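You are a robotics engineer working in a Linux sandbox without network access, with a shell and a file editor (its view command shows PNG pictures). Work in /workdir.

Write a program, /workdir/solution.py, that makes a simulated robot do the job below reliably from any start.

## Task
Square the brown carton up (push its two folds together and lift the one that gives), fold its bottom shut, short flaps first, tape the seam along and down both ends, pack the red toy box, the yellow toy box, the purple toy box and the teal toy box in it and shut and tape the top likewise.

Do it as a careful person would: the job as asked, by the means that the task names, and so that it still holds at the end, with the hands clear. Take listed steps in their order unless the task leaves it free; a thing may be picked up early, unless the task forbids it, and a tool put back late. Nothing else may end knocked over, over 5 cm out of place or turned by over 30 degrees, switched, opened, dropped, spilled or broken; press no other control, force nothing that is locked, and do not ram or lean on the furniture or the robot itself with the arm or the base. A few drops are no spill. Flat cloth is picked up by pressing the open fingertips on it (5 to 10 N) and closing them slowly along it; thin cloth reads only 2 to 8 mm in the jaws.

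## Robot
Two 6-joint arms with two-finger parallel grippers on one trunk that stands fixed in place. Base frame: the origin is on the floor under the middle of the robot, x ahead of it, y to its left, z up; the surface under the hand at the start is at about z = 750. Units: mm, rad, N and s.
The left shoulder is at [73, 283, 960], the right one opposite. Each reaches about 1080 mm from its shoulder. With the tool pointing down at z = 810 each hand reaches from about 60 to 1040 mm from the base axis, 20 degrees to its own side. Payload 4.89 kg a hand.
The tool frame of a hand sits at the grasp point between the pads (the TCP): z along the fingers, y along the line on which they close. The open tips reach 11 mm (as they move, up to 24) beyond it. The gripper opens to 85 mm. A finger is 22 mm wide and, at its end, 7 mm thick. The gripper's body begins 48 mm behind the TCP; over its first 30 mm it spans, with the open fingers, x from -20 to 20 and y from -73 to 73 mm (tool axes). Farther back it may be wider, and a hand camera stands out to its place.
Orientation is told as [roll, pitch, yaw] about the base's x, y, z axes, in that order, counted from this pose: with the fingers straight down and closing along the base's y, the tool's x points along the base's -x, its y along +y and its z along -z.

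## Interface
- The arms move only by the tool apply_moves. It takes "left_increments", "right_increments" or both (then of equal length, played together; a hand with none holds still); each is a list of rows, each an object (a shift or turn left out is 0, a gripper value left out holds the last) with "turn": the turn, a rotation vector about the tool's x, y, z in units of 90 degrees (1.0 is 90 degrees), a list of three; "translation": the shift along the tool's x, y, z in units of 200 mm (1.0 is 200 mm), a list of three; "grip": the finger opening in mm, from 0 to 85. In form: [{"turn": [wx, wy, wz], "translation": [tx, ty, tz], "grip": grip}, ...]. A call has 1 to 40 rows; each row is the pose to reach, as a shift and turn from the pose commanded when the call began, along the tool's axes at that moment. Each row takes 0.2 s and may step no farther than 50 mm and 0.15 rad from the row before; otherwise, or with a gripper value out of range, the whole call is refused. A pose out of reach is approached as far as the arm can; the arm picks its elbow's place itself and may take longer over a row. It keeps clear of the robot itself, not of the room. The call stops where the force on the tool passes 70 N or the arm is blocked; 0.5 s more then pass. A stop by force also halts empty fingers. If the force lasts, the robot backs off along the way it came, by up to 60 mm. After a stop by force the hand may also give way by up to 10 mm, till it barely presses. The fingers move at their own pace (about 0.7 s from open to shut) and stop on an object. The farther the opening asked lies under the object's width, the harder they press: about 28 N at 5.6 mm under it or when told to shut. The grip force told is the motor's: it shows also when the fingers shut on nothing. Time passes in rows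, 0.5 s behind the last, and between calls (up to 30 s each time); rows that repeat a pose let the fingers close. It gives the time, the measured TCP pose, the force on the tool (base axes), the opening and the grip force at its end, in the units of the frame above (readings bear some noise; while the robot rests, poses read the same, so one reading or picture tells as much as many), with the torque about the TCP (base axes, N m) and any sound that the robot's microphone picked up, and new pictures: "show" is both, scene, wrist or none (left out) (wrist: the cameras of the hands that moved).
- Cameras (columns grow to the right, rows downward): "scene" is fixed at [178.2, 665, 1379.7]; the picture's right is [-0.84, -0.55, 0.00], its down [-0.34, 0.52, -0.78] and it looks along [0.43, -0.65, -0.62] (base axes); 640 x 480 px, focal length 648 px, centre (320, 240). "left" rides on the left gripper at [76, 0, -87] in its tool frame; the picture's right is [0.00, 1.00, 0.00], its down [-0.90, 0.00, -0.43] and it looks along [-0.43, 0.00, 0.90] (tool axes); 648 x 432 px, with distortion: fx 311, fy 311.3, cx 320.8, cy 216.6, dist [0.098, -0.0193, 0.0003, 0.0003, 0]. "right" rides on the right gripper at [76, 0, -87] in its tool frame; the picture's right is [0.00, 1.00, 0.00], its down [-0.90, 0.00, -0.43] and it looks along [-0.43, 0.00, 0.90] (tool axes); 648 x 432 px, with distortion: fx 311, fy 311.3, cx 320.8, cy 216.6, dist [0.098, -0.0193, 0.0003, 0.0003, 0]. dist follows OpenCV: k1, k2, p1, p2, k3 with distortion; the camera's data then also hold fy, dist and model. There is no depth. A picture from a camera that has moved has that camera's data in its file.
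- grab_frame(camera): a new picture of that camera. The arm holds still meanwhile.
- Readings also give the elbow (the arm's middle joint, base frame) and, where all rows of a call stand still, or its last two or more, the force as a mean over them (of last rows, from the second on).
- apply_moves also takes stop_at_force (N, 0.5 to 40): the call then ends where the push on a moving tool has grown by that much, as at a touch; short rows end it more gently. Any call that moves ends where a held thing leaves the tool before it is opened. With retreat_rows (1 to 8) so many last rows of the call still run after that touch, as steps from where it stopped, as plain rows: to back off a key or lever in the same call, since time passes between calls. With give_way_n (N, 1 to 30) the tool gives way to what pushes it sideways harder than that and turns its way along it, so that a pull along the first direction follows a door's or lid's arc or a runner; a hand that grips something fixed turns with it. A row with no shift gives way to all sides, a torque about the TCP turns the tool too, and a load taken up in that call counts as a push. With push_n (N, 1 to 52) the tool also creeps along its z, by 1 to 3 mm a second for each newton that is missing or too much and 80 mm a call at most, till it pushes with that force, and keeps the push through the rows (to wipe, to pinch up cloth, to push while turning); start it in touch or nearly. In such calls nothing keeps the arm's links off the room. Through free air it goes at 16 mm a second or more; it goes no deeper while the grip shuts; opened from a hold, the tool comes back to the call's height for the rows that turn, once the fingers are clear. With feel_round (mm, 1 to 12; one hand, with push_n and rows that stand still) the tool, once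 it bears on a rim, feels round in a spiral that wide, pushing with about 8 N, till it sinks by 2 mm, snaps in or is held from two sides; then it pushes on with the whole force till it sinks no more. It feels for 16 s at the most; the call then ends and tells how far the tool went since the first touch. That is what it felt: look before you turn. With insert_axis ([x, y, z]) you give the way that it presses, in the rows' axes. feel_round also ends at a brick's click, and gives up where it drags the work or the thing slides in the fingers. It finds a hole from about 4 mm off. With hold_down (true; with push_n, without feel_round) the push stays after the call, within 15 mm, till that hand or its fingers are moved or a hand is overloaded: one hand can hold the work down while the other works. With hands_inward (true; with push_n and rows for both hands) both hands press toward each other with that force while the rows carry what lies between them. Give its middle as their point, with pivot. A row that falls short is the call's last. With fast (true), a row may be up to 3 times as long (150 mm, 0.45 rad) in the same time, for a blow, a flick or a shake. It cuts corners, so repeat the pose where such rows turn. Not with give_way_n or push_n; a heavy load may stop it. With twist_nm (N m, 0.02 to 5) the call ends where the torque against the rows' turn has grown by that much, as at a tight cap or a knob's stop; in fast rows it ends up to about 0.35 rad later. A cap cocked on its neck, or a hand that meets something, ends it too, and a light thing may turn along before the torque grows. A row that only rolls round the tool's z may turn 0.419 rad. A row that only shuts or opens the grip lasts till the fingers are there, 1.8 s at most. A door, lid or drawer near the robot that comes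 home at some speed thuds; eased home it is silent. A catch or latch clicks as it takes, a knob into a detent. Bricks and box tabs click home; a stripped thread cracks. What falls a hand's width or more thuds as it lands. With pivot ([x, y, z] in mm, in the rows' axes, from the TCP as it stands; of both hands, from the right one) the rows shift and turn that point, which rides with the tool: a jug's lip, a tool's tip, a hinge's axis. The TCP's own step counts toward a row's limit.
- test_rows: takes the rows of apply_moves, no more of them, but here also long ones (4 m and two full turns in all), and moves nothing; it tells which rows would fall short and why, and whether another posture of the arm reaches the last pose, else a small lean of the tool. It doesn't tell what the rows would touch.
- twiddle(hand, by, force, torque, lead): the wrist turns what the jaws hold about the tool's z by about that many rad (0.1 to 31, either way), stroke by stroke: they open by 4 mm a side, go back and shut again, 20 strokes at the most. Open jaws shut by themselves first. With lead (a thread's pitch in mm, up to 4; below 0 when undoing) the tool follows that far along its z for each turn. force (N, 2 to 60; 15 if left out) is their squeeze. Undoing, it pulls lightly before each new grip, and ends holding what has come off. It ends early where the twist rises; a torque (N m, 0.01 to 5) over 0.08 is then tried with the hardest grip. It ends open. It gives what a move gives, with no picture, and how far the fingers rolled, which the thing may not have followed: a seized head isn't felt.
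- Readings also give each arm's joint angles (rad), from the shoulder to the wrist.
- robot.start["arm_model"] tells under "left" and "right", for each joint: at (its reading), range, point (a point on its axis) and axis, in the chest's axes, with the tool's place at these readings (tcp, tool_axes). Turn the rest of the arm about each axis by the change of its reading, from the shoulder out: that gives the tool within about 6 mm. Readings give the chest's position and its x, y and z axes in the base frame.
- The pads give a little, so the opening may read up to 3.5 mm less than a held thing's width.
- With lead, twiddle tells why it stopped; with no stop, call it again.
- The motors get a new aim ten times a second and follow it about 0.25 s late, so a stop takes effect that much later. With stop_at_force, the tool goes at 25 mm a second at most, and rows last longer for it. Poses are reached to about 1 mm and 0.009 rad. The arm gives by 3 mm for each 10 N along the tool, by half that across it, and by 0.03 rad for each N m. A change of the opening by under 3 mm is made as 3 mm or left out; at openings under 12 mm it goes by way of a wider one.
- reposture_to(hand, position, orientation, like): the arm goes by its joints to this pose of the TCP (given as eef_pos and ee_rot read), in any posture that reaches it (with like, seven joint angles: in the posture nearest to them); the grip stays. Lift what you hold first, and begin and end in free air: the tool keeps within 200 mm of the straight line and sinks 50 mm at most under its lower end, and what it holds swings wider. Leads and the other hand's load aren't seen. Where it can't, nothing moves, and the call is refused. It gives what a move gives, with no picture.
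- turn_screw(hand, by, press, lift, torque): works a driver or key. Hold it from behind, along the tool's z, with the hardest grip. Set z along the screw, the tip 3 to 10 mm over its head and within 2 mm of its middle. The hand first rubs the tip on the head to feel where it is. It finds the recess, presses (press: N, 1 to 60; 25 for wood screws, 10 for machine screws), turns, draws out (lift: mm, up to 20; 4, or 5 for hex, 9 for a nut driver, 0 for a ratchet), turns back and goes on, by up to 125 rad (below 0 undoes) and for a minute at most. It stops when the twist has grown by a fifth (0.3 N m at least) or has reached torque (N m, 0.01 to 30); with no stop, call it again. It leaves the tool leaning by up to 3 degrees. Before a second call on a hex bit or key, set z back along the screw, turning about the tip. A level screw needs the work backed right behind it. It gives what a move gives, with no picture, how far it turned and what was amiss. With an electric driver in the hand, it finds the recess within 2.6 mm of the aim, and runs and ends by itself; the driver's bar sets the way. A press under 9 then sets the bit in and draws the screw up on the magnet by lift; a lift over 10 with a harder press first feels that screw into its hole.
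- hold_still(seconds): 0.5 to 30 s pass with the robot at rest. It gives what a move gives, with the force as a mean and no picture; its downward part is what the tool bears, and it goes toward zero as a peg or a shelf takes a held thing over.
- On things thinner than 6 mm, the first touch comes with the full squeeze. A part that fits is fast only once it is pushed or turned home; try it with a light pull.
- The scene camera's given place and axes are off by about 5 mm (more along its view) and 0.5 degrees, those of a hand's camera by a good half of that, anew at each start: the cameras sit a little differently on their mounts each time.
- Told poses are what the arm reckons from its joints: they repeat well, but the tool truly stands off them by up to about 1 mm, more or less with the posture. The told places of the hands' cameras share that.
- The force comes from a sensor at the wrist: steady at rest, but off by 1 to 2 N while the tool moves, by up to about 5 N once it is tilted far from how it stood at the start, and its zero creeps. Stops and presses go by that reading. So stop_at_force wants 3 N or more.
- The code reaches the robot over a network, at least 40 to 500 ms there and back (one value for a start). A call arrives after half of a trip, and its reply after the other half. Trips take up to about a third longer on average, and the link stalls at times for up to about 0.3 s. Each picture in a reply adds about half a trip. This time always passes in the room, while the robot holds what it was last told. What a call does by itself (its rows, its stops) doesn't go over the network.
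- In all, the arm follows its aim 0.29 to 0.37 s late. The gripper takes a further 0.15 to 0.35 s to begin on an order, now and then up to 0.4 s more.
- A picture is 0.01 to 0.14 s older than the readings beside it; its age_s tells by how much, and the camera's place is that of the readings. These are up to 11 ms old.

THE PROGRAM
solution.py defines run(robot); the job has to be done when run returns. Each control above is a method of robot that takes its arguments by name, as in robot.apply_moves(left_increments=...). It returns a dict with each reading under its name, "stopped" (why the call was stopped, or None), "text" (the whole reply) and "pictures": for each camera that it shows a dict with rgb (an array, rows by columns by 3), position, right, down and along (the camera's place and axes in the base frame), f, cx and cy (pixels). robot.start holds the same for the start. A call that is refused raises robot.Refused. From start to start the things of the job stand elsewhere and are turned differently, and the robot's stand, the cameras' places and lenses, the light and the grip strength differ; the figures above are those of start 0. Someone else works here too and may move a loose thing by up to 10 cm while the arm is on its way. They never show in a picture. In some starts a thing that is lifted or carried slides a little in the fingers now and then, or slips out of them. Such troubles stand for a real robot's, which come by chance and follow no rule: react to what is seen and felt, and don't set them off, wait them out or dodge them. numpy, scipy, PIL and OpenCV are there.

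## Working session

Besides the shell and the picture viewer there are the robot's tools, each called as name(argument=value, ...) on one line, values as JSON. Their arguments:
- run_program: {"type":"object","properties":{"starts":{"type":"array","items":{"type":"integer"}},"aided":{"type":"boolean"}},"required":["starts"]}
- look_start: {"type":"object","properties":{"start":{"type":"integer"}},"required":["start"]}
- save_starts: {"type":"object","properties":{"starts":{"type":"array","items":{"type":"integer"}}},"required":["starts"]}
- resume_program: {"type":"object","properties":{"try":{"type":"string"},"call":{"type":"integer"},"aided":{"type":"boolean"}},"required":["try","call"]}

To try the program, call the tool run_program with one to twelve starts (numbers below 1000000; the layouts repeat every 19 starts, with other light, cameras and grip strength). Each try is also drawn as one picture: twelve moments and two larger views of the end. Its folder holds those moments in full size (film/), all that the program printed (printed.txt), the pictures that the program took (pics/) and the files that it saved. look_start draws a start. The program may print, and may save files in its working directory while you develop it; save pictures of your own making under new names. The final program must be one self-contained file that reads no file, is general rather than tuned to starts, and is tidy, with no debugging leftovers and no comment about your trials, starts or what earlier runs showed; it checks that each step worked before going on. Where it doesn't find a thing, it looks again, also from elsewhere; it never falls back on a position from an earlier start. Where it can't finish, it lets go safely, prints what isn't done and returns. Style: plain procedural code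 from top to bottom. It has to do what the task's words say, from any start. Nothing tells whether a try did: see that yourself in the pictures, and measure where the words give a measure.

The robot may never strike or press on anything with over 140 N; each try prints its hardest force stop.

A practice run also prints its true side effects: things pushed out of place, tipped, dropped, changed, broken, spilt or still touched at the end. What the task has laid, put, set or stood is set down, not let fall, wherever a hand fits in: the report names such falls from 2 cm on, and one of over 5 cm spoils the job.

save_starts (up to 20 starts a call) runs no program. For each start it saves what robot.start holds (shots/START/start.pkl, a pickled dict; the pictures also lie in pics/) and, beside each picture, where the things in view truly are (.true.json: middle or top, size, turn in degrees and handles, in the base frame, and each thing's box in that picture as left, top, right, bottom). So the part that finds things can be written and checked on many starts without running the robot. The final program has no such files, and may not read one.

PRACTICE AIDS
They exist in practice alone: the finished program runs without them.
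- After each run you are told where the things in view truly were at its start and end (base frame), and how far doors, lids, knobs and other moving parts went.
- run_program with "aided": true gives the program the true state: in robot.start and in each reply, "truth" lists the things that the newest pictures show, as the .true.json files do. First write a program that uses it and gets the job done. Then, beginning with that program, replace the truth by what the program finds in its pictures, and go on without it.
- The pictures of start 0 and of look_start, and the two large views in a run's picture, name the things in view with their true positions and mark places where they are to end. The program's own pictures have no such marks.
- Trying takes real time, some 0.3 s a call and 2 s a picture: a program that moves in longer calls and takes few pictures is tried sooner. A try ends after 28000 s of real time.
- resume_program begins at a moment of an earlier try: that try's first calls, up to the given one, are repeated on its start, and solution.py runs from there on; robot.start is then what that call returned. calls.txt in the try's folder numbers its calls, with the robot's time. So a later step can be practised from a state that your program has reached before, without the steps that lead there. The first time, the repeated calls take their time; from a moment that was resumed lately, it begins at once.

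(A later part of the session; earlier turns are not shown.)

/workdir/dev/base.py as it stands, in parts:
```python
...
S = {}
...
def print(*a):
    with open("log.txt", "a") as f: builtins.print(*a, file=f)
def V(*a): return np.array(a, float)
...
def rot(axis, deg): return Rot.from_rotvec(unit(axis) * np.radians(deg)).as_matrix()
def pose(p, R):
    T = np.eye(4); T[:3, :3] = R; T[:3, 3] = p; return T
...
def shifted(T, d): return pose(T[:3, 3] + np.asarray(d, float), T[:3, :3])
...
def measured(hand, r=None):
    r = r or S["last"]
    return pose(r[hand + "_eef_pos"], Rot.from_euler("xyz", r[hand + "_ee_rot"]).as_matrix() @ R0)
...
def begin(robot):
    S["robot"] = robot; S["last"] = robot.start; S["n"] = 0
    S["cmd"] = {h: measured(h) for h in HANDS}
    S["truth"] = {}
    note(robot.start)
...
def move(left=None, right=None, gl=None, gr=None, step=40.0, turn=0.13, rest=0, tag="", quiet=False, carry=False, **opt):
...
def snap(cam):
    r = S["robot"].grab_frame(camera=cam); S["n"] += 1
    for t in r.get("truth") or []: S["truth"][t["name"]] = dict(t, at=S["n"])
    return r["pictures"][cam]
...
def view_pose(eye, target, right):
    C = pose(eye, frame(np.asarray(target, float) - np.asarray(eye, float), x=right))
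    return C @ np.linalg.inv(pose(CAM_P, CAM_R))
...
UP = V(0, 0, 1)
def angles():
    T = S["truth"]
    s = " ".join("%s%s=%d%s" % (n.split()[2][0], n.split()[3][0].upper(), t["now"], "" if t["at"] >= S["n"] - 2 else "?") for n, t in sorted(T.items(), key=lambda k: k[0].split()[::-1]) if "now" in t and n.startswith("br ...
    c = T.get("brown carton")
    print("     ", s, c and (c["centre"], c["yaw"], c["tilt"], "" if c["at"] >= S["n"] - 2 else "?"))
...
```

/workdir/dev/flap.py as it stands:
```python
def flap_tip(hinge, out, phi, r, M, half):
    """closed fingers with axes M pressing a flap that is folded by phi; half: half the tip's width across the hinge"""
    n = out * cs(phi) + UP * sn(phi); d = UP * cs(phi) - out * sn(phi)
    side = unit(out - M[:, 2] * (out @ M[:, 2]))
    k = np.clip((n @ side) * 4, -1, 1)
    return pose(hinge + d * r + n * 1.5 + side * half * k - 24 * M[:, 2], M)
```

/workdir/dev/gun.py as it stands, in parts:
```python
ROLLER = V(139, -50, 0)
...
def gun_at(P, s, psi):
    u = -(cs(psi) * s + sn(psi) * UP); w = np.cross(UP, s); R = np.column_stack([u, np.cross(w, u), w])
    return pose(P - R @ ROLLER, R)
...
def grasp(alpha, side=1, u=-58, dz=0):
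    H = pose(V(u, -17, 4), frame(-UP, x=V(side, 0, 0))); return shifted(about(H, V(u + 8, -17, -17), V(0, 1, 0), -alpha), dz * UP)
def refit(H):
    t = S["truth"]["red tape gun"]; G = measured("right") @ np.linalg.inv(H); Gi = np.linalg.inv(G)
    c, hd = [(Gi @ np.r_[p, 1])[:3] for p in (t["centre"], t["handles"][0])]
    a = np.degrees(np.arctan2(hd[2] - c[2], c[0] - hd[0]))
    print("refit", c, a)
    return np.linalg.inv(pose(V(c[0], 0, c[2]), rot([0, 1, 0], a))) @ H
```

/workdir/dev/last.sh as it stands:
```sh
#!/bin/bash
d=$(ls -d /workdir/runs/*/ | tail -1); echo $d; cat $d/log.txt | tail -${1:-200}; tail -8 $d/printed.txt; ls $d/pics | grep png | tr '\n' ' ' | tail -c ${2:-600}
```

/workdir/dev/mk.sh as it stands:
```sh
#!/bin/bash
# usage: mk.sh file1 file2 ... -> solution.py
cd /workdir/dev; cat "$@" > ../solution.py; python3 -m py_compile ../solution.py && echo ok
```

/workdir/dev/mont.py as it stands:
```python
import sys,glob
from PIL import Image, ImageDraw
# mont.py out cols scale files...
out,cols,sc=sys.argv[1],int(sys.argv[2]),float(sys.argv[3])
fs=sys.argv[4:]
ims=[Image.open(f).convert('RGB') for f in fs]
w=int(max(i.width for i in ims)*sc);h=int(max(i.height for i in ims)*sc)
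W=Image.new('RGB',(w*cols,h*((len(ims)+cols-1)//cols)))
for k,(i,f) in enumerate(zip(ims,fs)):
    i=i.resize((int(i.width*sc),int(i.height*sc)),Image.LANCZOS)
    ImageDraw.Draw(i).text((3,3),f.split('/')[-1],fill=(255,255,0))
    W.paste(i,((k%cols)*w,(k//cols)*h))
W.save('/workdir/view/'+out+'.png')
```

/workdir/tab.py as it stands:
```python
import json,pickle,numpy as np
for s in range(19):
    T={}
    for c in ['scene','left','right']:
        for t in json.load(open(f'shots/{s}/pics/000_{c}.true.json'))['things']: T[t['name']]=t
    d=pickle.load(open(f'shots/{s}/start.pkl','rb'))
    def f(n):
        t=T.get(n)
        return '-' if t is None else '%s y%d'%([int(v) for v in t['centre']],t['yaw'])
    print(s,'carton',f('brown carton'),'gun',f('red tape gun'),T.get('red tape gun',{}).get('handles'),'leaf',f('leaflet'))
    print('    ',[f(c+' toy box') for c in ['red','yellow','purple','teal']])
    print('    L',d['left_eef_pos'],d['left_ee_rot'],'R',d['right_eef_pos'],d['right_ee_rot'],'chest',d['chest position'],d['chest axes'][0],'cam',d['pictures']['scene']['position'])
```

View /workdir/view/a.png

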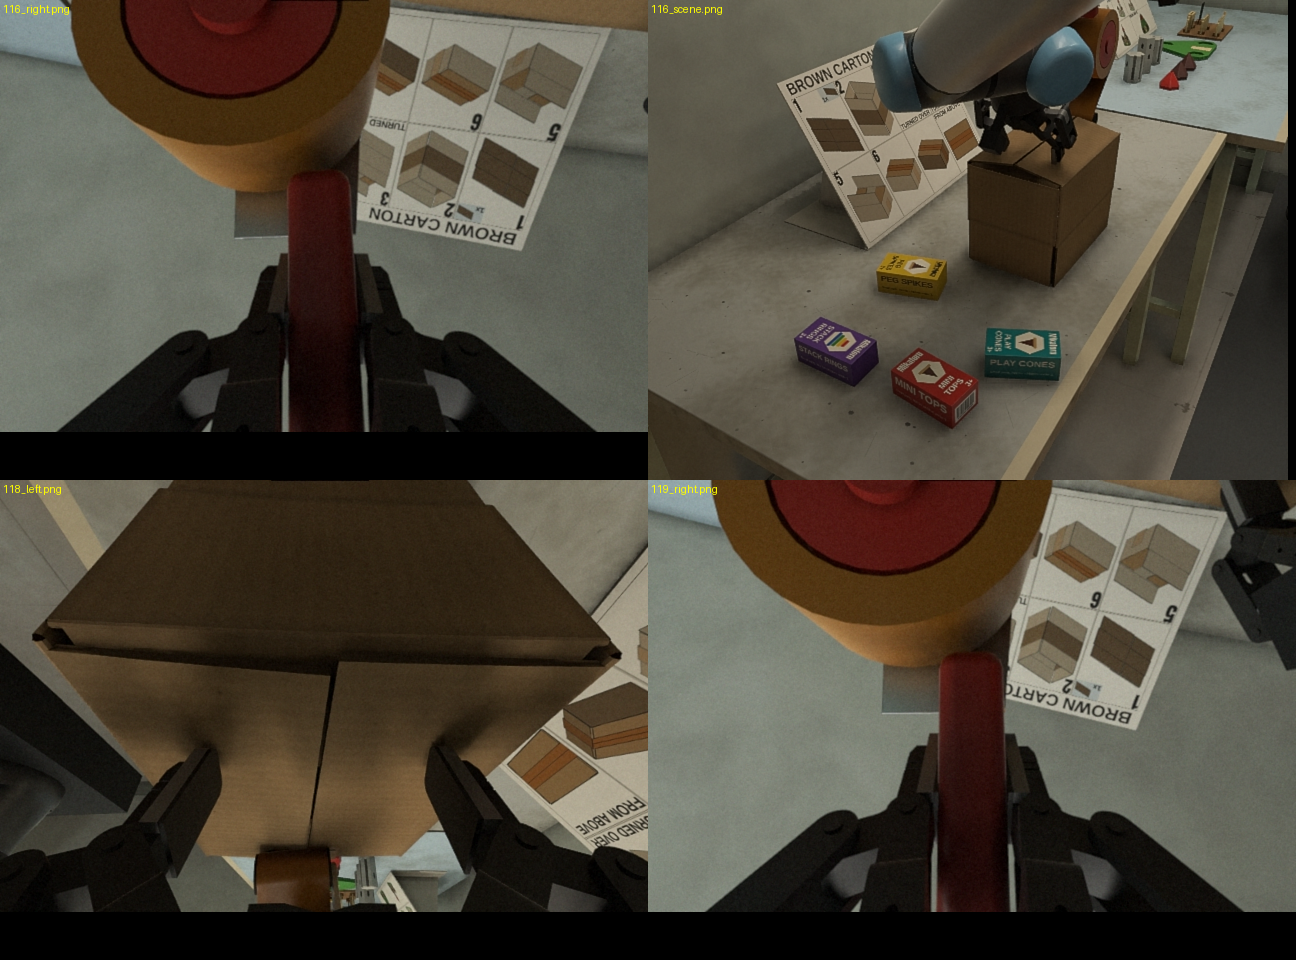

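```bash
cd /workdir/dev; cat > e19.py <<'E'
def run(robot):
    begin(robot)
    e = rot(UP, -92) @ V(1, 0, 0); h = np.cross(UP, e); C = V(487, -198.5, 929); s = -e
    snap("right"); H = refit(grasp(35, dz=3))
    at = lambda a, z, psi: gun_at(C + s * a + UP * z, s, psi) @ H
    def go(ws, tag, **k):
        r = move(right=[at(*w) for w in ws], tag=tag, carry=True, **dict(dict(step=6, turn=0.06, rest=2), **k))
        P = (measured("right") @ np.linalg.inv(H) @ np.r_[ROLLER, 1])[:3] - C
        print("      roller s %.1f t %.1f z %.1f" % (P @ s, P @ h, P[2]), "M", r["right_moment"], "L", r["left_contact_force"]); return P
    move(left=shifted(S["cmd"]["left"], -3 * UP), rest=2, tag="firmer")
    go([(-140, -55, 85)], "beside", step=20)
    a = -123.4
    go([(a, -55, 85), (a + 6, -55, 85)], "press", rest=3)
    go([(a + 6, -5, 85), (a + 2, 6, 85), (a + 2, 20, 85)], "up")
    go([(-103, 20, 85)], "over"); snap("left")
    P = go([(-103, 5, 85)], "touch", stop_at_force=3, step=3, rest=0)
    go([(-103, 10, 85)], "press"); snap("left"); angles()
    go([(-70, 10, 85)], "along"); snap("left"); angles()
    go([(-20, 10, 85)], "along"); snap("left"); angles()
    go([(20, 10, 85)], "along"); snap("left"); angles()
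    move(left=shifted(S["cmd"]["left"], 30 * UP + 20 * s), step=5, rest=2, tag="left up", show="both"); angles()
    move(left=shifted(S["cmd"]["left"], 50 * UP + 100 * s), rest=2, tag="left off", show="both"); angles()
E
./mk.sh base.py sq.py flip.py flap.py gun.py e19.py
```

```text
ok
```

resume_program(try="025_start1", call=68, aided=true)

```text
start 1: the program ran to its end; ended at 255 s after 18 calls; force stops 0; side effects: carton gun is still touched; picture: runs/027_start1/film.png
truly, at the start (base frame, mm): brown carton middle [487.0, -160.0, 752.0], turned -90.0 degrees; red toy box middle [440.0, 224.0, 770.0], turned -95.0 degrees; brown carton inside top [442.0, -160.0, 828.0], turned -90.0 degrees; yellow toy box middle [604.0, 19.0, 770.0], turned 106.0 degrees; purple toy box middle [596.0, 206.0, 770.0], turned 90.0 degrees; teal toy box middle [382.0, 90.0, 770.0], turned 116.0 degrees; leaflet middle [821.0, -235.0, 883.0], turned -90.0 degrees; brown carton back top flap middle [576.0, -310.0, 761.0], turned to 0.0 degrees (shut 90.0, open 0.0); brown carton back wall middle [487.0, -310.0, 761.0], turned to 178.0 degrees (shut 90.0, open 0.0); brown carton front top flap middle [576.0, -160.0, 752.0], turned to 0.0 degrees (shut 90.0, open 0.0); brown carton left top flap middle [572.0, -125.0, 758.0], turned to 0.0 degrees (shut 90.0, open 0.0); brown carton back bottom flap middle [398.0, -310.0, 761.0], turned to 0.0 degrees (shut 90.0, open 0.0); brown carton left wall middle [487.0, -125.0, 758.0], turned to 2.0 degrees (shut 90.0, open 0.0); red tape gun middle [516.0, -571.0, 779.0], turned 10.0 degrees; brown carton front bottom flap middle [398.0, -160.0, 752.0], turned to 0.0 degrees (shut 90.0, open 0.0);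 brown carton left bottom flap middle [402.0, -125.0, 758.0], turned to 0.0 degrees (shut 90.0, open 0.0)
truly, at the end (base frame, mm): brown carton middle [410.0, -194.0, 876.0], turned -92.0 degrees; red toy box middle [450.0, 196.0, 770.0], turned -97.0 degrees; brown carton inside top [487.0, -197.0, 921.0], turned -92.0 degrees; yellow toy box middle [604.0, 19.0, 770.0], turned 106.0 degrees; purple toy box middle [596.0, 206.0, 770.0], turned 90.0 degrees; teal toy box middle [382.0, 90.0, 770.0], turned 116.0 degrees; red tape gun middle [486.0, -217.0, 1086.0], turned -94.0 degrees; brown carton left bottom flap middle [489.0, -123.0, 923.0], turned to 90.0 degrees (shut 90.0, open 0.0); brown carton left wall middle [491.0, -85.0, 876.0], turned to 89.6 degrees (shut 90.0, open 0.0); brown carton front bottom flap middle [448.0, -195.0, 927.0], turned to 90.3 degrees (shut 90.0, open 0.0); brown carton back bottom flap middle [525.0, -199.0, 927.0], turned to 90.3 degrees (shut 90.0, open 0.0); brown carton left top flap middle [491.0, -85.0, 791.0], turned to -0.0 degrees (shut 90.0, open 0.0); brown carton back wall middle [564.0, -200.0, 876.0], turned to 90.4 degrees (shut 90.0, open 0.0); brown carton right wall middle [483.0, -309.0, 876.0], turned to 89.6 degrees (shut 90.0, open 0.0); brown carton front top flap middle [411.0, -194.0, 788.0], turned to 0.9 degrees (shut 90.0, open 0.0); brown carton back top flap middle [563.0, -200.0, 788.0], turned to 0.1 degrees (shut 90.0, open 0.0)
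truly, parts that move: brown carton back top flap turns from 90 (shut) to 0 (open) degrees: 0 at the start, 0 to 0.2 on the way, 0.1 at the end; brown carton back wall turns from 90 (shut) to 0 (open) degrees: 178 at the start, 90.4 to 178 on the way, 90.4 at the end; brown carton front top flap turns from 90 (shut) to 0 (open) degrees: 0 at the start, 0 to 1 on the way, 0.9 at the end; brown carton left top flap turns from 90 (shut) to 0 (open) degrees: 0 at the start, 0 to 0 on the way, -0 at the end; brown carton back bottom flap turns from 90 (shut) to 0 (open) degrees: 0 at the start, 0 to 90.3 on the way, 90.3 at the end; brown carton left wall turns from 90 (shut) to 0 (open) degrees: 2 at the start, 2 to 89.6 on the way, 89.6 at the end; brown carton front bottom flap turns from 90 (shut) to 0 (open) degrees: 0 at the start, 0 to 90.3 on the way, 90.3 at the end; brown carton left bottom flap turns from 90 (shut) to 0 (open) degrees: 0 at the start, 0 to 90 on the way, 90 at the end
```

```bash
cd /workdir; dev/last.sh 60 900
```

```text
/workdir/runs/027_start1/
refit [ 0.3  0.7 -4.4] 4.549372923248459
#2 t=224.9 firmer | L 488,-134,941 e1.4/0.1 F0.3,-3.3,13.1 w88.2
#3 t=227.0 beside | R 483,-354,1084 e0.9/0.2 F-0.5,0.6,-3.9 w22.0
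      roller s -140.3 t -1.2 z -54.9 M [0.05, -0.11, -0.12] L [0.1, -3.5, 12.4]
#4 t=229.2 press | R 484,-332,1084 e1.8/1.1 F-1.1,-2.1,-4.1 w22.0
      roller s -123.2 t -0.6 z -55.7 M [-0.49, -0.09, -0.1] L [0.2, -2.6, 12.6]
#5 t=233.3 up | R 484,-335,1159 e0.5/0.2 F-0.8,1.1,-4.2 w22.0
      roller s -121.9 t 0.2 z 19.5 M [-0.01, -0.15, -0.17] L [0.1, -2.8, 12.4]
#6 t=235.4 over | R 485,-317,1159 e0.3/0.2 F-1.4,0.5,-3.9 w22.0
      roller s -103.8 t 0.5 z 20.0 M [0.04, -0.2, -0.11] L [0.6, -3.0, 12.3]
#8 t=237.5 touch | R 485,-317,1154 e0.0/0.0 F-0.6,0.9,-1.0 w22.0 STOP: stopped in row 4 (right hand): touch TXT: heard: rip
      roller s -103.6 t -0.1 z 14.7 M [0.04, -0.03, -0.16] L [-0.3, -0.2, 3.7]
#9 t=239.0 press | R 485,-316,1153 e4.1/0.2 F-0.4,0.0,8.7 w22.0
      roller s -103.7 t -0.0 z 14.0 M [-0.02, -0.08, -0.15] L [-0.3, -1.0, 3.7]
      bB=90 fB=90 lB=90 rB=90 bT=0 fT=1 lT=0 bW=90 lW=89 ([410.0, -194.0, 876.0], -92.0, 90, '')
#11 t=241.9 along | R 486,-283,1153 e4.0/0.5 F-0.5,-0.7,9.0 w22.0 TXT: heard: rip
      roller s -71.9 t -0.6 z 13.8 M [-0.17, -0.1, -0.13] L [-0.3, -1.0, 3.5]
      bB=90 fB=90 lB=90 rB=90 bT=0 fT=1 lT=0 bW=90 lW=89 ([410.0, -194.0, 876.0], -92.0, 90, '')
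#13 t=245.5 along | R 488,-234,1153 e4.0/0.5 F-1.2,-0.8,9.3 w22.0 TXT: heard: rip, rip
      roller s -22.0 t -0.2 z 13.9 M [-0.12, -0.05, -0.12] L [-0.6, -0.4, 3.8]
      bB=90 fB=90 lB=90 rB=90 bT=0 fT=1 lT=0 bW=90 lW=89 rW=89 ([410.0, -194.0, 876.0], -92.0, 90, '')
#15 t=248.6 along | R 490,-194,1153 e4.3/0.4 F-0.9,-0.9,8.8 w22.0 TXT: heard: rip
      roller s 18.3 t -0.0 z 14.2 M [-0.13, -0.05, -0.1] L [-0.5, -0.6, 3.7]
      bB=90 fB=90 lB=90 rB=90? bT=0 fT=0 lT=0 bW=90 lW=89 rW=89 ([410.0, -194.0, 876.0], -92.0, 90, '')
#17 t=252.1 left up | L 488,-114,970 e0.8/0.2 F0.3,-0.9,0.3 w85.1
      bB=90 fB=90 lB=90 rB=90? bT=0 fT=0 lT=0 bW=90 lW=89 rW=89 ([410.0, -194.0, 876.0], -92.0, 90, '')
#18 t=254.3 left off | L 491,-14,1021 e0.9/0.2 F0.1,-1.3,0.0 w85.1
      bB=90 fB=90 lB=90 rB=90? bT=0 fT=0 lT=0 bW=90 lW=89 rW=89 ([410.0, -194.0, 876.0], -92.0, 90, '')
108_right.png 109_right.png 116_left.png 119_left.png 121_left.png 123_left.png 126_left.png 127_left.png 127_scene.png 128_left.png 128_scene.png 
```

```bash
cd /workdir/runs/027_start1/pics; python3 ../../../dev/mont.py a 2 0.9 119_left.png 123_left.png 128_left.png 128_scene.png
```

```text
(no output)
```

View /workdir/view/a.png

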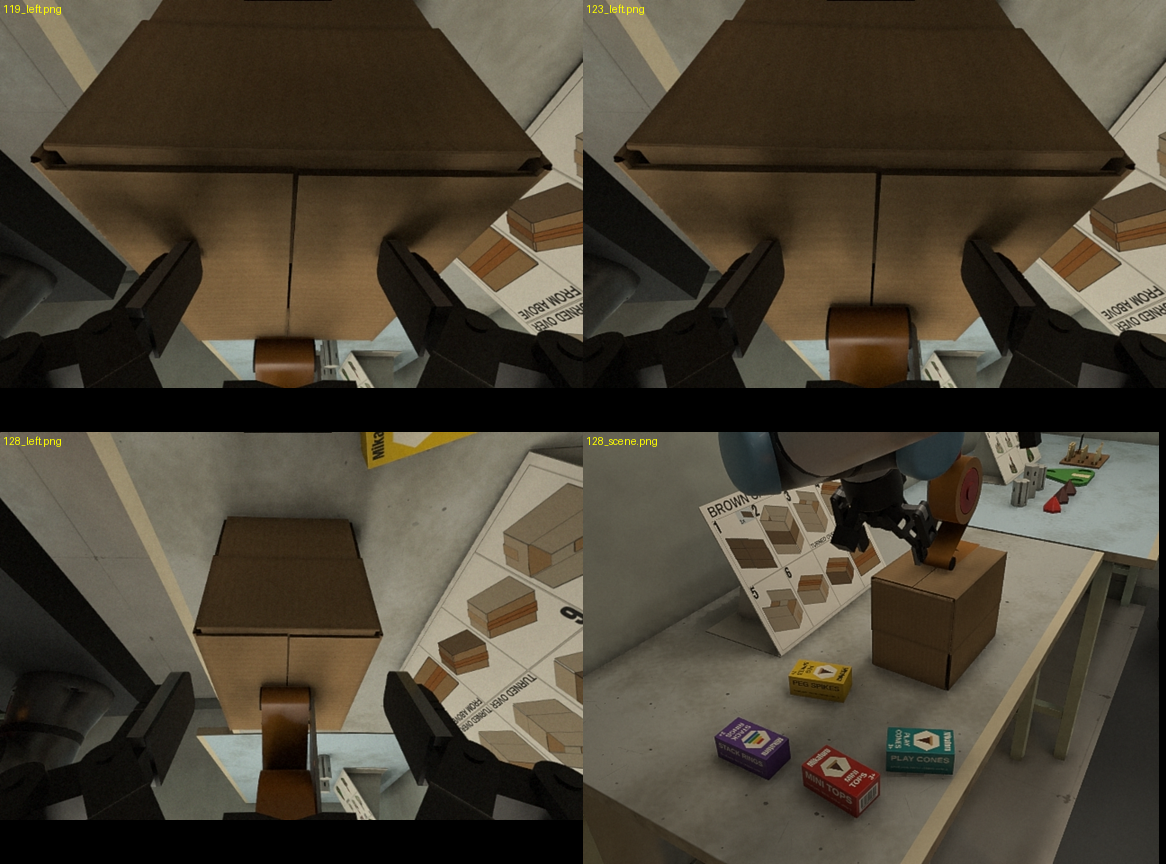

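```bash
cd /workdir/dev; cat > e20.py <<'E'
def run(robot):
    begin(robot)
    e = rot(UP, -92) @ V(1, 0, 0); h = np.cross(UP, e); C = V(487, -198.5, 929); s = -e
    H = np.linalg.inv(pose(V(0.3, 0, -4.4), rot([0, 1, 0], 4.549))) @ grasp(35, dz=3)
    at = lambda a, z, psi: gun_at(C + s * a + UP * z, s, psi) @ H
    S["cmd"]["right"] = at(20, 10, 85)
    def go(ws, tag, **k):
        r = move(right=[at(*w) for w in ws], tag=tag, carry=True, **dict(dict(step=6, turn=0.06, rest=2), **k))
        P = (measured("right") @ np.linalg.inv(H) @ np.r_[ROLLER, 1])[:3] - C
        print("      roller s %.1f t %.1f z %.1f" % (P @ s, P @ h, P[2]), "M", r["right_moment"]); return P
    move(left=view_pose(C + s * 330 - h * 60 + UP * 60, C + s * 110 - 20 * UP, -h), tag="left view")
    go([(70, 10, 80)], "along")
    go([(104, 10, 75)], "along"); snap("left")
    go([(110, 16, 75), (130, 16, 75), (130, -12, 72)], "over"); snap("left")
    P = go([(115, -12, 72)], "touch", stop_at_force=3, step=3, rest=0); a = P @ s
    go([(a - 8, -12, 72)], "press"); snap("left"); angles()
    go([(a - 8, -35, 68)], "down"); go([(a - 8, -55, 65)], "down"); snap("left"); angles()
    for psi in (58, 52, 46, 40, 34):
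        go([(a - 6, -55, psi)], "tilt %d" % psi); snap("left")
    go([(a + 10, -55, 34)], "off"); snap("left")
    go([(a + 50, -55, 34)], "off"); snap("left"); angles()
E
./mk.sh base.py sq.py flip.py flap.py gun.py e20.py
```

```text
ok
```

resume_program(try="027_start1", call=86, aided=true)

```text
start 1: the program ran to its end; ended at 293 s after 26 calls; force stops 0; side effects: carton gun is still touched; picture: runs/028_start1/film.png
truly, at the start (base frame, mm): brown carton middle [487.0, -160.0, 752.0], turned -90.0 degrees; red toy box middle [440.0, 224.0, 770.0], turned -95.0 degrees; brown carton inside top [442.0, -160.0, 828.0], turned -90.0 degrees; yellow toy box middle [604.0, 19.0, 770.0], turned 106.0 degrees; purple toy box middle [596.0, 206.0, 770.0], turned 90.0 degrees; teal toy box middle [382.0, 90.0, 770.0], turned 116.0 degrees; leaflet middle [821.0, -235.0, 883.0], turned -90.0 degrees; brown carton back top flap middle [576.0, -310.0, 761.0], turned to 0.0 degrees (shut 90.0, open 0.0); brown carton back wall middle [487.0, -310.0, 761.0], turned to 178.0 degrees (shut 90.0, open 0.0); brown carton front top flap middle [576.0, -160.0, 752.0], turned to 0.0 degrees (shut 90.0, open 0.0); brown carton left top flap middle [572.0, -125.0, 758.0], turned to 0.0 degrees (shut 90.0, open 0.0); brown carton back bottom flap middle [398.0, -310.0, 761.0], turned to 0.0 degrees (shut 90.0, open 0.0); brown carton left wall middle [487.0, -125.0, 758.0], turned to 2.0 degrees (shut 90.0, open 0.0); red tape gun middle [516.0, -571.0, 779.0], turned 10.0 degrees; brown carton front bottom flap middle [398.0, -160.0, 752.0], turned to 0.0 degrees (shut 90.0, open 0.0); brown carton left bottom flap middle [402.0, -125.0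, 758.0], turned to 0.0 degrees (shut 90.0, open 0.0)
truly, at the end (base frame, mm): brown carton middle [407.0, -218.0, 876.0], turned -91.0 degrees; red toy box middle [450.0, 196.0, 770.0], turned -97.0 degrees; yellow toy box middle [604.0, 19.0, 770.0], turned 106.0 degrees; purple toy box middle [596.0, 206.0, 770.0], turned 90.0 degrees; teal toy box middle [382.0, 90.0, 770.0], turned 116.0 degrees; red tape gun middle [492.0, -41.0, 1039.0], turned -94.0 degrees; brown carton left wall middle [487.0, -108.0, 876.0], turned to 89.6 degrees (shut 90.0, open 0.0); brown carton left bottom flap middle [486.0, -146.0, 923.0], turned to 90.1 degrees (shut 90.0, open 0.0); brown carton left top flap middle [487.0, -108.0, 791.0], turned to -0.0 degrees (shut 90.0, open 0.0); brown carton front bottom flap middle [445.0, -219.0, 927.0], turned to 90.3 degrees (shut 90.0, open 0.0); brown carton back bottom flap middle [523.0, -221.0, 927.0], turned to 90.2 degrees (shut 90.0, open 0.0); brown carton back wall middle [561.0, -222.0, 876.0], turned to 90.4 degrees (shut 90.0, open 0.0); brown carton front top flap middle [408.0, -218.0, 788.0], turned to 1.1 degrees (shut 90.0, open 0.0); brown carton back top flap middle [561.0, -222.0, 788.0], turned to -0.4 degrees (shut 90.0, open 0.0); leaflet middle [821.0, -235.0, 883.0], turned -90.0 degrees
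truly, parts that move: brown carton back top flap turns from 90 (shut) to 0 (open) degrees: 0 at the start, -0.4 to 0.3 on the way, -0.4 at the end; brown carton back wall turns from 90 (shut) to 0 (open) degrees: 178 at the start, 90.4 to 178 on the way, 90.4 at the end; brown carton front top flap turns from 90 (shut) to 0 (open) degrees: 0 at the start, 0 to 1.1 on the way, 1.1 at the end; brown carton left top flap turns from 90 (shut) to 0 (open) degrees: 0 at the start, 0 to 0 on the way, -0 at the end; brown carton back bottom flap turns from 90 (shut) to 0 (open) degrees: 0 at the start, 0 to 90.4 on the way, 90.2 at the end; brown carton left wall turns from 90 (shut) to 0 (open) degrees: 2 at the start, 2 to 89.6 on the way, 89.6 at the end; brown carton front bottom flap turns from 90 (shut) to 0 (open) degrees: 0 at the start, 0 to 90.4 on the way, 90.3 at the end; brown carton left bottom flap turns from 90 (shut) to 0 (open) degrees: 0 at the start, 0 to 108.2 on the way, 90.1 at the end
```

```bash
cd /workdir; dev/last.sh 60 900
```

```text
/workdir/runs/028_start1/
#1 t=259.7 left view | L 468,33,938 e0.0/0.0 F-0.1,-2.0,3.6 w85.1 TXT: left hand out of reach, approached as far as the arm can: row 21 (row 21: joint 4 at its end (1 is at the shoulder); short by 4.0 mm and 0.07 rad)
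#2 t=263.4 along | R 492,-125,1153 e3.8/0.5 F-0.7,-0.7,10.3 w22.0 TXT: heard: rip, rip
      roller s 68.6 t -0.3 z 13.8 M [-0.31, -0.05, -0.11]
#3 t=266.5 along | R 493,-72,1152 e3.3/0.9 F-0.3,-0.2,9.3 w22.0 TXT: heard: rip, rip
      roller s 100.8 t -0.2 z 13.6 M [-0.53, -0.16, -0.13]
#5 t=270.7 over | R 496,-36,1124 e1.4/0.4 F-0.9,1.0,-3.5 w22.0
      roller s 129.3 t -0.2 z -12.8 M [0.09, -0.1, -0.12]
#7 t=273.1 touch | R 496,-51,1124 e1.5/0.4 F-1.2,1.5,-4.0 w22.0
      roller s 115.4 t -0.1 z -12.8 M [0.12, -0.17, -0.16]
#8 t=274.8 press | R 495,-58,1124 e1.3/0.4 F-0.7,2.1,-3.6 w22.0
      roller s 108.0 t -0.4 z -12.7 M [0.07, -0.09, -0.22]
      bB=90 fB=90 lB=90 bT=0 fT=0 lT=0 bW=90 lW=89 rW=89? ([409.0, -215.0, 876.0], -91.0, 90, '')
#10 t=277.6 down | R 494,-42,1113 e14.0/1.3 F0.1,8.8,28.6 w22.0 TXT: heard: snap, rip, snap
      roller s 107.9 t 3.1 z -20.8 M [-0.63, -0.31, -0.14]
#11 t=279.9 down | R 494,-32,1090 e14.1/2.5 F-0.4,6.5,30.1 w22.4 TXT: heard: rip, snap
      roller s 102.9 t 4.1 z -39.2 M [-1.38, -0.57, -0.26]
      bB=90 fB=90 lB=108 bT=0 fT=0 lT=0 bW=90 lW=89 rW=89? ([408.0, -217.0, 876.0], -91.0, 90, '')
#13 t=282.7 tilt 58 | R 496,-6,1077 e8.9/2.5 F-0.1,6.4,19.3 w22.8
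      roller s 104.1 t 4.0 z -43.2 M [-1.32, -0.43, -0.07]
#15 t=284.8 tilt 52 | R 497,6,1069 e0.0/0.0 F1.4,4.3,16.8 w22.8 TXT: right hand out of reach, approached as far as the arm can: row 4 (row 4: the arm would meet the other arm; short by 8.0 mm and 0.035 rad) / heard: rip, snap
      roller s 102.4 t 3.4 z -43.9 M [-1.51, -0.48, -0.1]
#17 t=286.3 tilt 46 | R 496,7,1068 e0.0/0.0 F0.2,5.2,16.2 w22.8 TXT: right hand out of reach, approached as far as the arm can: row 1 (row 1: the arm would meet the other arm; short by 6.0 mm and 0.017 rad) / the right wrist leant on something, up to 7 N
      roller s 102.5 t 3.3 z -44.0 M [-1.39, -0.34, -0.19]
#19 t=287.9 tilt 40 | R 496,7,1068 e0.0/0.0 F1.4,6.1,17.7 w22.8 TXT: right hand out of reach, approached as far as the arm can: row 1 (row 1: the arm would meet the other arm; short by 6.0 mm and 0.017 rad) / the left upper arm leant on something, up to 6 N
      roller s 102.5 t 3.1 z -44.0 M [-1.45, -0.52, -0.04]
#21 t=289.5 tilt 34 | R 496,7,1068 e0.0/0.0 F-0.1,5.3,16.9 w22.8 TXT: right hand out of reach, approached as far as the arm can: row 1 (row 1: the arm would meet the other arm; short by 6.0 mm and 0.017 rad) / the left upper arm leant on something, up to 8 N
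      roller s 102.5 t 3.1 z -44.1 M [-1.44, -0.2, -0.3]
#23 t=291.1 off | R 496,7,1068 e0.0/0.0 F0.4,5.6,17.9 w22.8 TXT: right hand out of reach, approached as far as the arm can: row 1 (row 1: the arm would meet the other arm; short by 6.0 mm and 0.017 rad) / the left upper arm leant on something, up to 9 N
      roller s 102.5 t 3.0 z -44.1 M [-1.5, -0.35, -0.19]
#25 t=292.6 off | R 496,7,1068 e0.0/0.0 F-0.1,5.4,16.9 w22.8 TXT: right hand out of reach, approached as far as the arm can: row 1 (row 1: the arm would meet the other arm; short by 6.0 mm and 0.017 rad) / the left upper arm leant on something, up to 9 N
      roller s 102.6 t 3.0 z -44.2 M [-1.34, -0.26, -0.21]
      bB=90 fB=90 lB=90 bT=0 fT=1 lT=0 bW=90 lW=89 rW=89? ([407.0, -218.0, 876.0], -91.0, 90, '')
129_left.png 129_scene.png 133_left.png 136_left.png 139_left.png 142_left.png 144_left.png 146_left.png 149_left.png 151_left.png 153_left.png 155_left.png 157_left.png 
```

```bash
cd /workdir/runs/028_start1/pics; python3 ../../../dev/mont.py a 2 0.9 133_left.png 136_left.png 139_left.png 142_left.png 146_left.png 157_left.png
```

```text
(no output)
```

View /workdir/view/a.png

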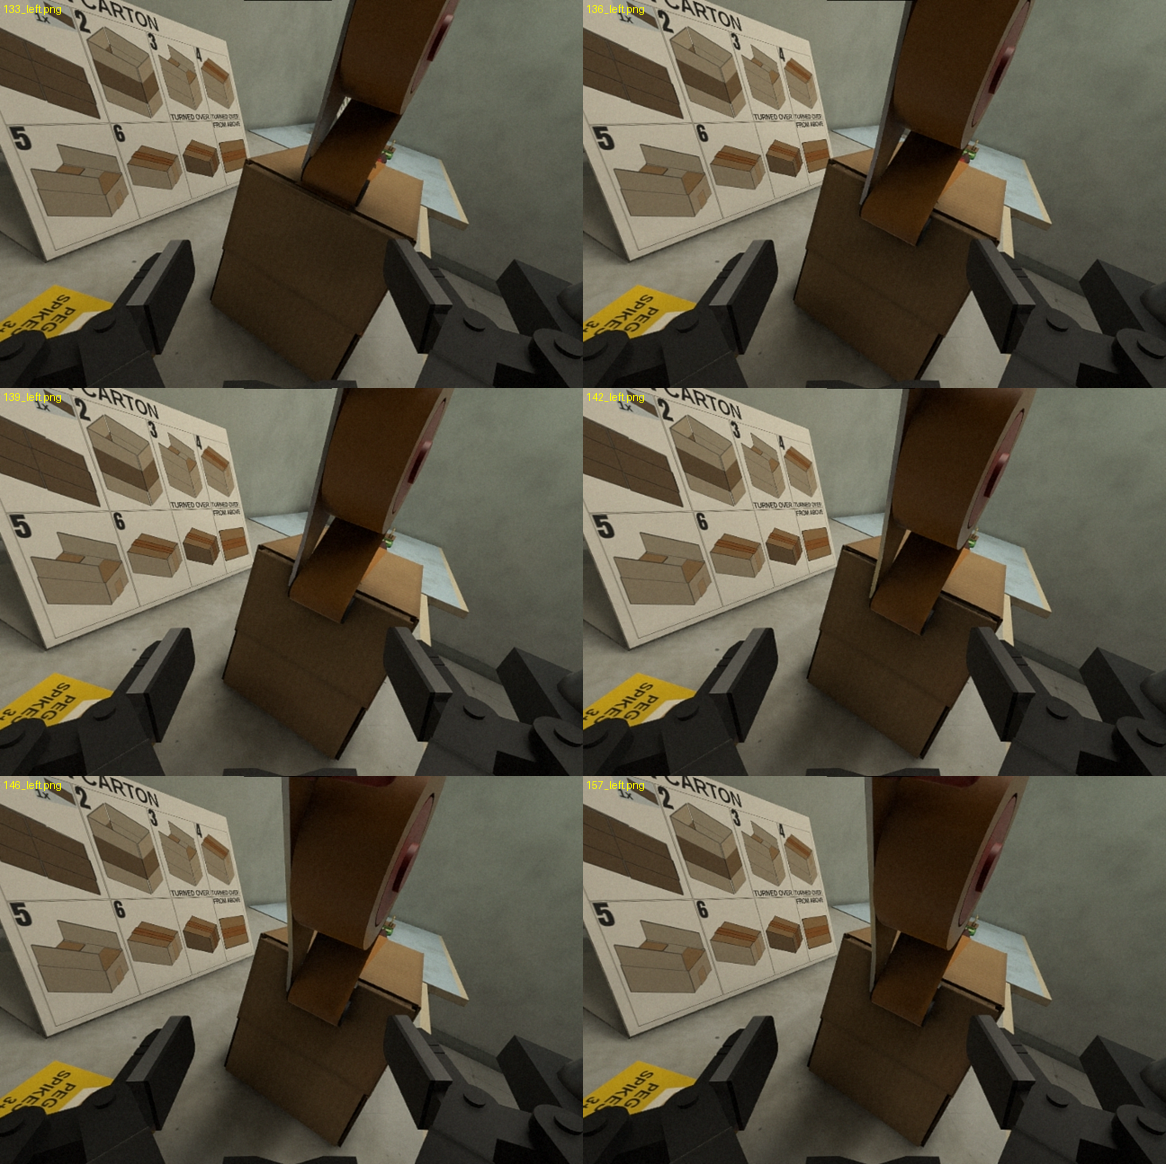

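```bash
cd /workdir/dev; cat > e21.py <<'E'
def run(robot):
    begin(robot)
    C = V(484, -220, 929)
    move(right=[shifted(S["cmd"]["right"], V(0, 0, 60)), shifted(S["cmd"]["right"], V(0, -100, 160))], step=15, tag="up", carry=True)
    move(right=shifted(S["cmd"]["right"], V(100, -500, 50)), tag="away", carry=True, show="scene")
    move(left=view_pose(C + V(0, 230, 130), C + V(0, 80, -20), V(1, 0, 0)), tag="view"); snap("left")
    move(left=view_pose(C + V(-30, 0, 270), C, V(0, -1, 0)), tag="view"); snap("left")
    move(left=view_pose(C + V(-60, -200, 200), C + V(0, -110, -20), V(0.3, -1, 0)), tag="view"); snap("left")
E
./mk.sh base.py e21.py; cd ..; python3 tab.py | head -40
```

```text
ok
0 carton [521, -210, 752] y-95 gun [516, -571, 779] y10 [[427.0, -604.0, 779.0]] leaf [856, -169, 883] y-85
     ['[406, 64, 770] y171', '[465, 261, 770] y-133', '[653, 79, 770] y80', '[538, 65, 770] y9']
    L [702.6, 344.8, 1016.3] [0.0, 0.0, 0.0] R [589.8, -280.7, 1086.2] [0.0, 0.0, 0.0] chest [0.1, -0.0, 960.0] [1.0, 0.0, 0.0] cam [ 178.2  665.  1379.7]
1 carton [487, -160, 752] y-90 gun [516, -571, 779] y10 [[427.0, -604.0, 779.0]] leaf [821, -235, 883] y-90
     ['[440, 224, 770] y-95', '[604, 19, 770] y106', '[596, 206, 770] y90', '[382, 90, 770] y116']
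    L [666.8, 261.0, 1073.3] [0.0, 0.0, 0.0] R [632.2, -306.4, 1038.5] [0.002, 0.001, 0.002] chest [-0.0, 0.3, 960.0] [1.0, 0.0004, 0.0] cam [ 131.7  649.6 1344.4]
2 carton [465, -271, 752] y-82 gun - None leaf -
     ['[378, -39, 770] y-92', '[462, 96, 770] y48', '[540, -29, 770] y79', '[649, 79, 770] y26']
    L [556.6, 65.3, 1083.2] [0.0, 0.0, 0.0] R [489.4, -388.3, 989.4] [0.0, 0.0, 0.0] chest [-0.1, 0.4, 960.1] [1.0, 0.0004, 0.0] cam [ 264.  -847.  1446.5]
3 carton [775, -152, 752] y-75 gun - None leaf [926, 88, 883] y-56
     ['[541, 104, 770] y-135', '[677, 7, 770] y-73', '[452, 15, 770] y-52', '[504, 224, 770] y-70']
    L [623.0, 181.0, 982.4] [0.0, -0.002, 0.0] R [524.0, -198.4, 1086.9] [0.0, 0.002, -0.002] chest [-0.0, 0.0, 960.1] [1.0, 0.0, 0.0] cam [ 768.2 -634.2 1637.3]
4 carton - gun [416, -521, 779] y10 [[327.0, -554.0, 779.0]] leaf [739, -169, 883] y-93
     ['[310, 65, 770] y-115', '[419, 76, 770] y177', '[533, 90, 770] y84', '[342, 206, 770] y155']
    L [595.8, 291.5, 1044.5] [0.0, -0.002, 0.002] R [644.2, -363.1, 1058.6] [-0.004, -0.002, 0.0] chest [0.1, -0.1, 960.0] [1.0, 0.0004, 0.0] cam [  -14.6 -1018.7  1634.3]
5 carton [444, -149, 752] y-71 gun - None leaf [738, -251, 883] y-89
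     ['[330, 66, 770] y-94', '[444, 250, 770] y33', '[617, 23, 770] y-65', '[486, 86, 770] y90']
    L [527.6, 189.0, 1067.1] [0.0, 0.0, 0.0] R [527.8, -188.1, 1043.4] [0.0, 0.0, 0.0] chest [-0.1, -0.2, 959.9] [1.0, 0.0, 0.0] cam [ 182.9 -660.8 1526.6]
6 carton [510, -54, 752] y-92 gun - None leaf [774, -198, 883] y-84
     ['[322, 28, 770] y135', '[376, 206, 770] y180', '[678, 137, 770] y-10', '[519, 148, 770] y70']
    L [649.9, 299.6, 998.2] [0.0, 0.0, 0.0] R [578.2, -172.5, 1033.5] [0.0, 0.0, 0.0] chest [0.0, 0.2, 959.9] [1.0, 0.0, 0.0] cam [  18.4  623.6 1386.1]
7 carton [460, -100, 752] y-74 gun [466, -471, 779] y10 [[377.0, -504.0, 779.0]] leaf [756, -64, 883] y-82
     ['[521, 105, 770] y-41', '[398, 238, 770] y49', '[642, 247, 770] y-167', '[549, 276, 770] y173']
    L [514.8, 294.9, 995.5] [0.002, -0.002, -0.002] R [662.2, -183.5, 989.1] [0.0, 0.0, 0.0] chest [-0.0, 0.1, 960.0] [1.0, 0.0, 0.0] cam [  69.5  452.3 1561.5]
8 carton - gun - None leaf [721, -185, 883] y-90
     ['[555, 46, 770] y6', '[300, 249, 770] y137', '[438, 100, 770] y4', '[506, 238, 770] y-137']
    L [542.5, 286.5, 982.9] [0.0, 0.0, 0.004] R [587.1, -172.2, 1042.9] [0.0, -0.002, 0.0] chest [-0.2, -0.0, 959.9] [1.0, 0.0, 0.0] cam [   4.1 -691.9 1410.5]
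9 carton - gun - None leaf [773, -161, 883] y-87
     ['[671, 181, 770] y99', '[377, 320, 770] y-117', '[495, 147, 770] y-45', '[602, 314, 770] y74']
    L [680.4, 408.2, 1069.1] [0.0, 0.0, 0.0] R [558.8, -43.5, 1084.7] [0.0, 0.0, 0.0] chest [-0.1, -0.0, 960.0] [1.0, 0.0, 0.0] cam [ 311.7 -668.  1528.1]
10 carton - gun [416, -571, 779] y10 [[327.0, -604.0, 779.0]] leaf [675, -203, 883] y-75
     ['[265, 11, 770] y23', '[477, 18, 770] y180', '[604, 97, 770] y-120', '[466, 199, 770] y54']
    L [540.5, 148.3, 1073.8] [0.0, 0.0, 0.0] R [661.0, -345.0, 1048.2] [0.0, 0.002, 0.0] chest [-0.1, -0.0, 960.0] [1.0, 0.0004, 0.0] cam [ 256.1 -738.5 1484.4]
11 carton - gun - None leaf [836, -131, 883] y-82
     ['[446, 94, 770] y92', '[454, 290, 770] y-174', '[594, 130, 770] y112', '[560, 254, 770] y172']
    L [667.6, 435.6, 1079.9] [0.0, 0.0, 0.0] R [642.3, -209.3, 1055.0] [0.0, 0.0, 0.0] chest [-0.1, 0.1, 959.9] [1.0, 0.0, 0.0] cam [ 146.1 -649.9 1481.2]
12 carton [434, -29, 752] y-69 gun - None leaf [799, -202, 883] y-88
     ['[601, 167, 770] y-44', '[619, 32, 770] y-136', '[482, 322, 770] y144', '[351, 270, 770] y75']
    L [623.7, 421.5, 1069.0] [0.0, -0.001, 0.0] R [548.4, -117.8, 1065.2] [0.0, -0.001, 0.0] chest [-0.0, 0.1, 960.2] [1.0, 0.0, 0.0] cam [ -45.7 1038.  1631.7]
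13 carton - gun [416, -471, 779] y10 [[327.0, -504.0, 779.0]] leaf [768, -4, 883] y-89
```

resume_program(try="028_start1", call=100)

```text
start 1: the program ran to its end; ended at 303 s after 8 calls; force stops 0; side effects: carton gun is still touched; picture: runs/029_start1/film.png
truly, at the start (base frame, mm): brown carton middle [487.0, -160.0, 752.0], turned -90.0 degrees; red toy box middle [440.0, 224.0, 770.0], turned -95.0 degrees; brown carton inside top [442.0, -160.0, 828.0], turned -90.0 degrees; yellow toy box middle [604.0, 19.0, 770.0], turned 106.0 degrees; purple toy box middle [596.0, 206.0, 770.0], turned 90.0 degrees; teal toy box middle [382.0, 90.0, 770.0], turned 116.0 degrees; leaflet middle [821.0, -235.0, 883.0], turned -90.0 degrees; brown carton back top flap middle [576.0, -310.0, 761.0], turned to 0.0 degrees (shut 90.0, open 0.0); brown carton back wall middle [487.0, -310.0, 761.0], turned to 178.0 degrees (shut 90.0, open 0.0); brown carton front top flap middle [576.0, -160.0, 752.0], turned to 0.0 degrees (shut 90.0, open 0.0); brown carton left top flap middle [572.0, -125.0, 758.0], turned to 0.0 degrees (shut 90.0, open 0.0); brown carton back bottom flap middle [398.0, -310.0, 761.0], turned to 0.0 degrees (shut 90.0, open 0.0); brown carton left wall middle [487.0, -125.0, 758.0], turned to 2.0 degrees (shut 90.0, open 0.0); red tape gun middle [516.0, -571.0, 779.0], turned 10.0 degrees; brown carton front bottom flap middle [398.0, -160.0, 752.0], turned to 0.0 degrees (shut 90.0, open 0.0); brown carton left bottom flap middle [402.0, -125.0, 758.0], turned to 0.0 degrees (shut 90.0, open 0.0)
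truly, at the end (base frame, mm): brown carton middle [408.0, -215.0, 876.0], turned -91.0 degrees; red toy box middle [450.0, 196.0, 770.0], turned -97.0 degrees; brown carton inside top [485.0, -217.0, 921.0], turned -91.0 degrees; yellow toy box middle [604.0, 19.0, 770.0], turned 106.0 degrees; purple toy box middle [596.0, 206.0, 770.0], turned 90.0 degrees; teal toy box middle [382.0, 90.0, 770.0], turned 116.0 degrees; red tape gun middle [596.0, -662.0, 1210.0], turned -93.0 degrees; brown carton right bottom flap middle [484.0, -291.0, 923.0], turned to 91.1 degrees (shut 90.0, open 0.0); brown carton right wall middle [483.0, -329.0, 876.0], turned to 89.6 degrees (shut 90.0, open 0.0); brown carton front bottom flap middle [446.0, -216.0, 927.0], turned to 90.4 degrees (shut 90.0, open 0.0); brown carton back bottom flap middle [524.0, -218.0, 927.0], turned to 90.3 degrees (shut 90.0, open 0.0); brown carton left bottom flap middle [487.0, -143.0, 922.0], turned to 91.1 degrees (shut 90.0, open 0.0); brown carton back wall middle [562.0, -219.0, 876.0], turned to 90.4 degrees (shut 90.0, open 0.0); brown carton right top flap middle [482.0, -329.0, 792.0], turned to -0.0 degrees (shut 90.0, open 0.0); brown carton front top flap middle [409.0, -215.0, 788.0], turned to 0.4 degrees (shut 90.0, open 0.0); brown carton left wall middle [488.0, -105.0, 876.0], turned to 89.6 degrees (shut 90.0, open 0.0)
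truly, parts that move: brown carton back top flap turns from 90 (shut) to 0 (open) degrees: 0 at the start, 0 to 0.3 on the way, 0.3 at the end; brown carton back wall turns from 90 (shut) to 0 (open) degrees: 178 at the start, 90.4 to 178 on the way, 90.4 at the end; brown carton front top flap turns from 90 (shut) to 0 (open) degrees: 0 at the start, 0 to 0.9 on the way, 0.4 at the end; brown carton left top flap turns from 90 (shut) to 0 (open) degrees: 0 at the start, 0 to 0 on the way, -0 at the end; brown carton back bottom flap turns from 90 (shut) to 0 (open) degrees: 0 at the start, 0 to 90.4 on the way, 90.3 at the end; brown carton left wall turns from 90 (shut) to 0 (open) degrees: 2 at the start, 2 to 89.6 on the way, 89.6 at the end; brown carton front bottom flap turns from 90 (shut) to 0 (open) degrees: 0 at the start, 0 to 90.4 on the way, 90.4 at the end; brown carton left bottom flap turns from 90 (shut) to 0 (open) degrees: 0 at the start, 0 to 108.2 on the way, 91.1 at the end
```

```bash
cd /workdir; dev/last.sh 60 900; cd runs/029_start1/pics; python3 ../../../dev/mont.py a 2 0.9 $(ls *.png | tail -4)
```

```text
/workdir/runs/029_start1/
#1 t=286.8 up | R 501,-113,1223 e15.9/2.6 F-0.8,1.1,-3.3 w22.0
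#2 t=290.5 away | R 601,-614,1254 e34.5/2.6 F-0.4,1.1,-3.9 w22.0
#3 t=295.8 view | L 484,-91,1002 e0.8/0.3 F-0.1,-0.9,-0.4 w85.1
#5 t=299.9 view | L 435,-221,1083 e2.0/0.2 F-0.7,1.0,0.0 w85.1
#7 t=302.4 view | L 424,-353,1030 e0.0/0.0 F-1.5,1.2,0.6 w85.1 TXT: left hand out of reach, approached as far as the arm can: row 5 (row 5: joint 3 at its end (1 is at the shoulder); short by 38.0 mm and 0.105 rad)
147_left.png 149_scene.png 151_left.png 153_left.png 155_left.png 
```

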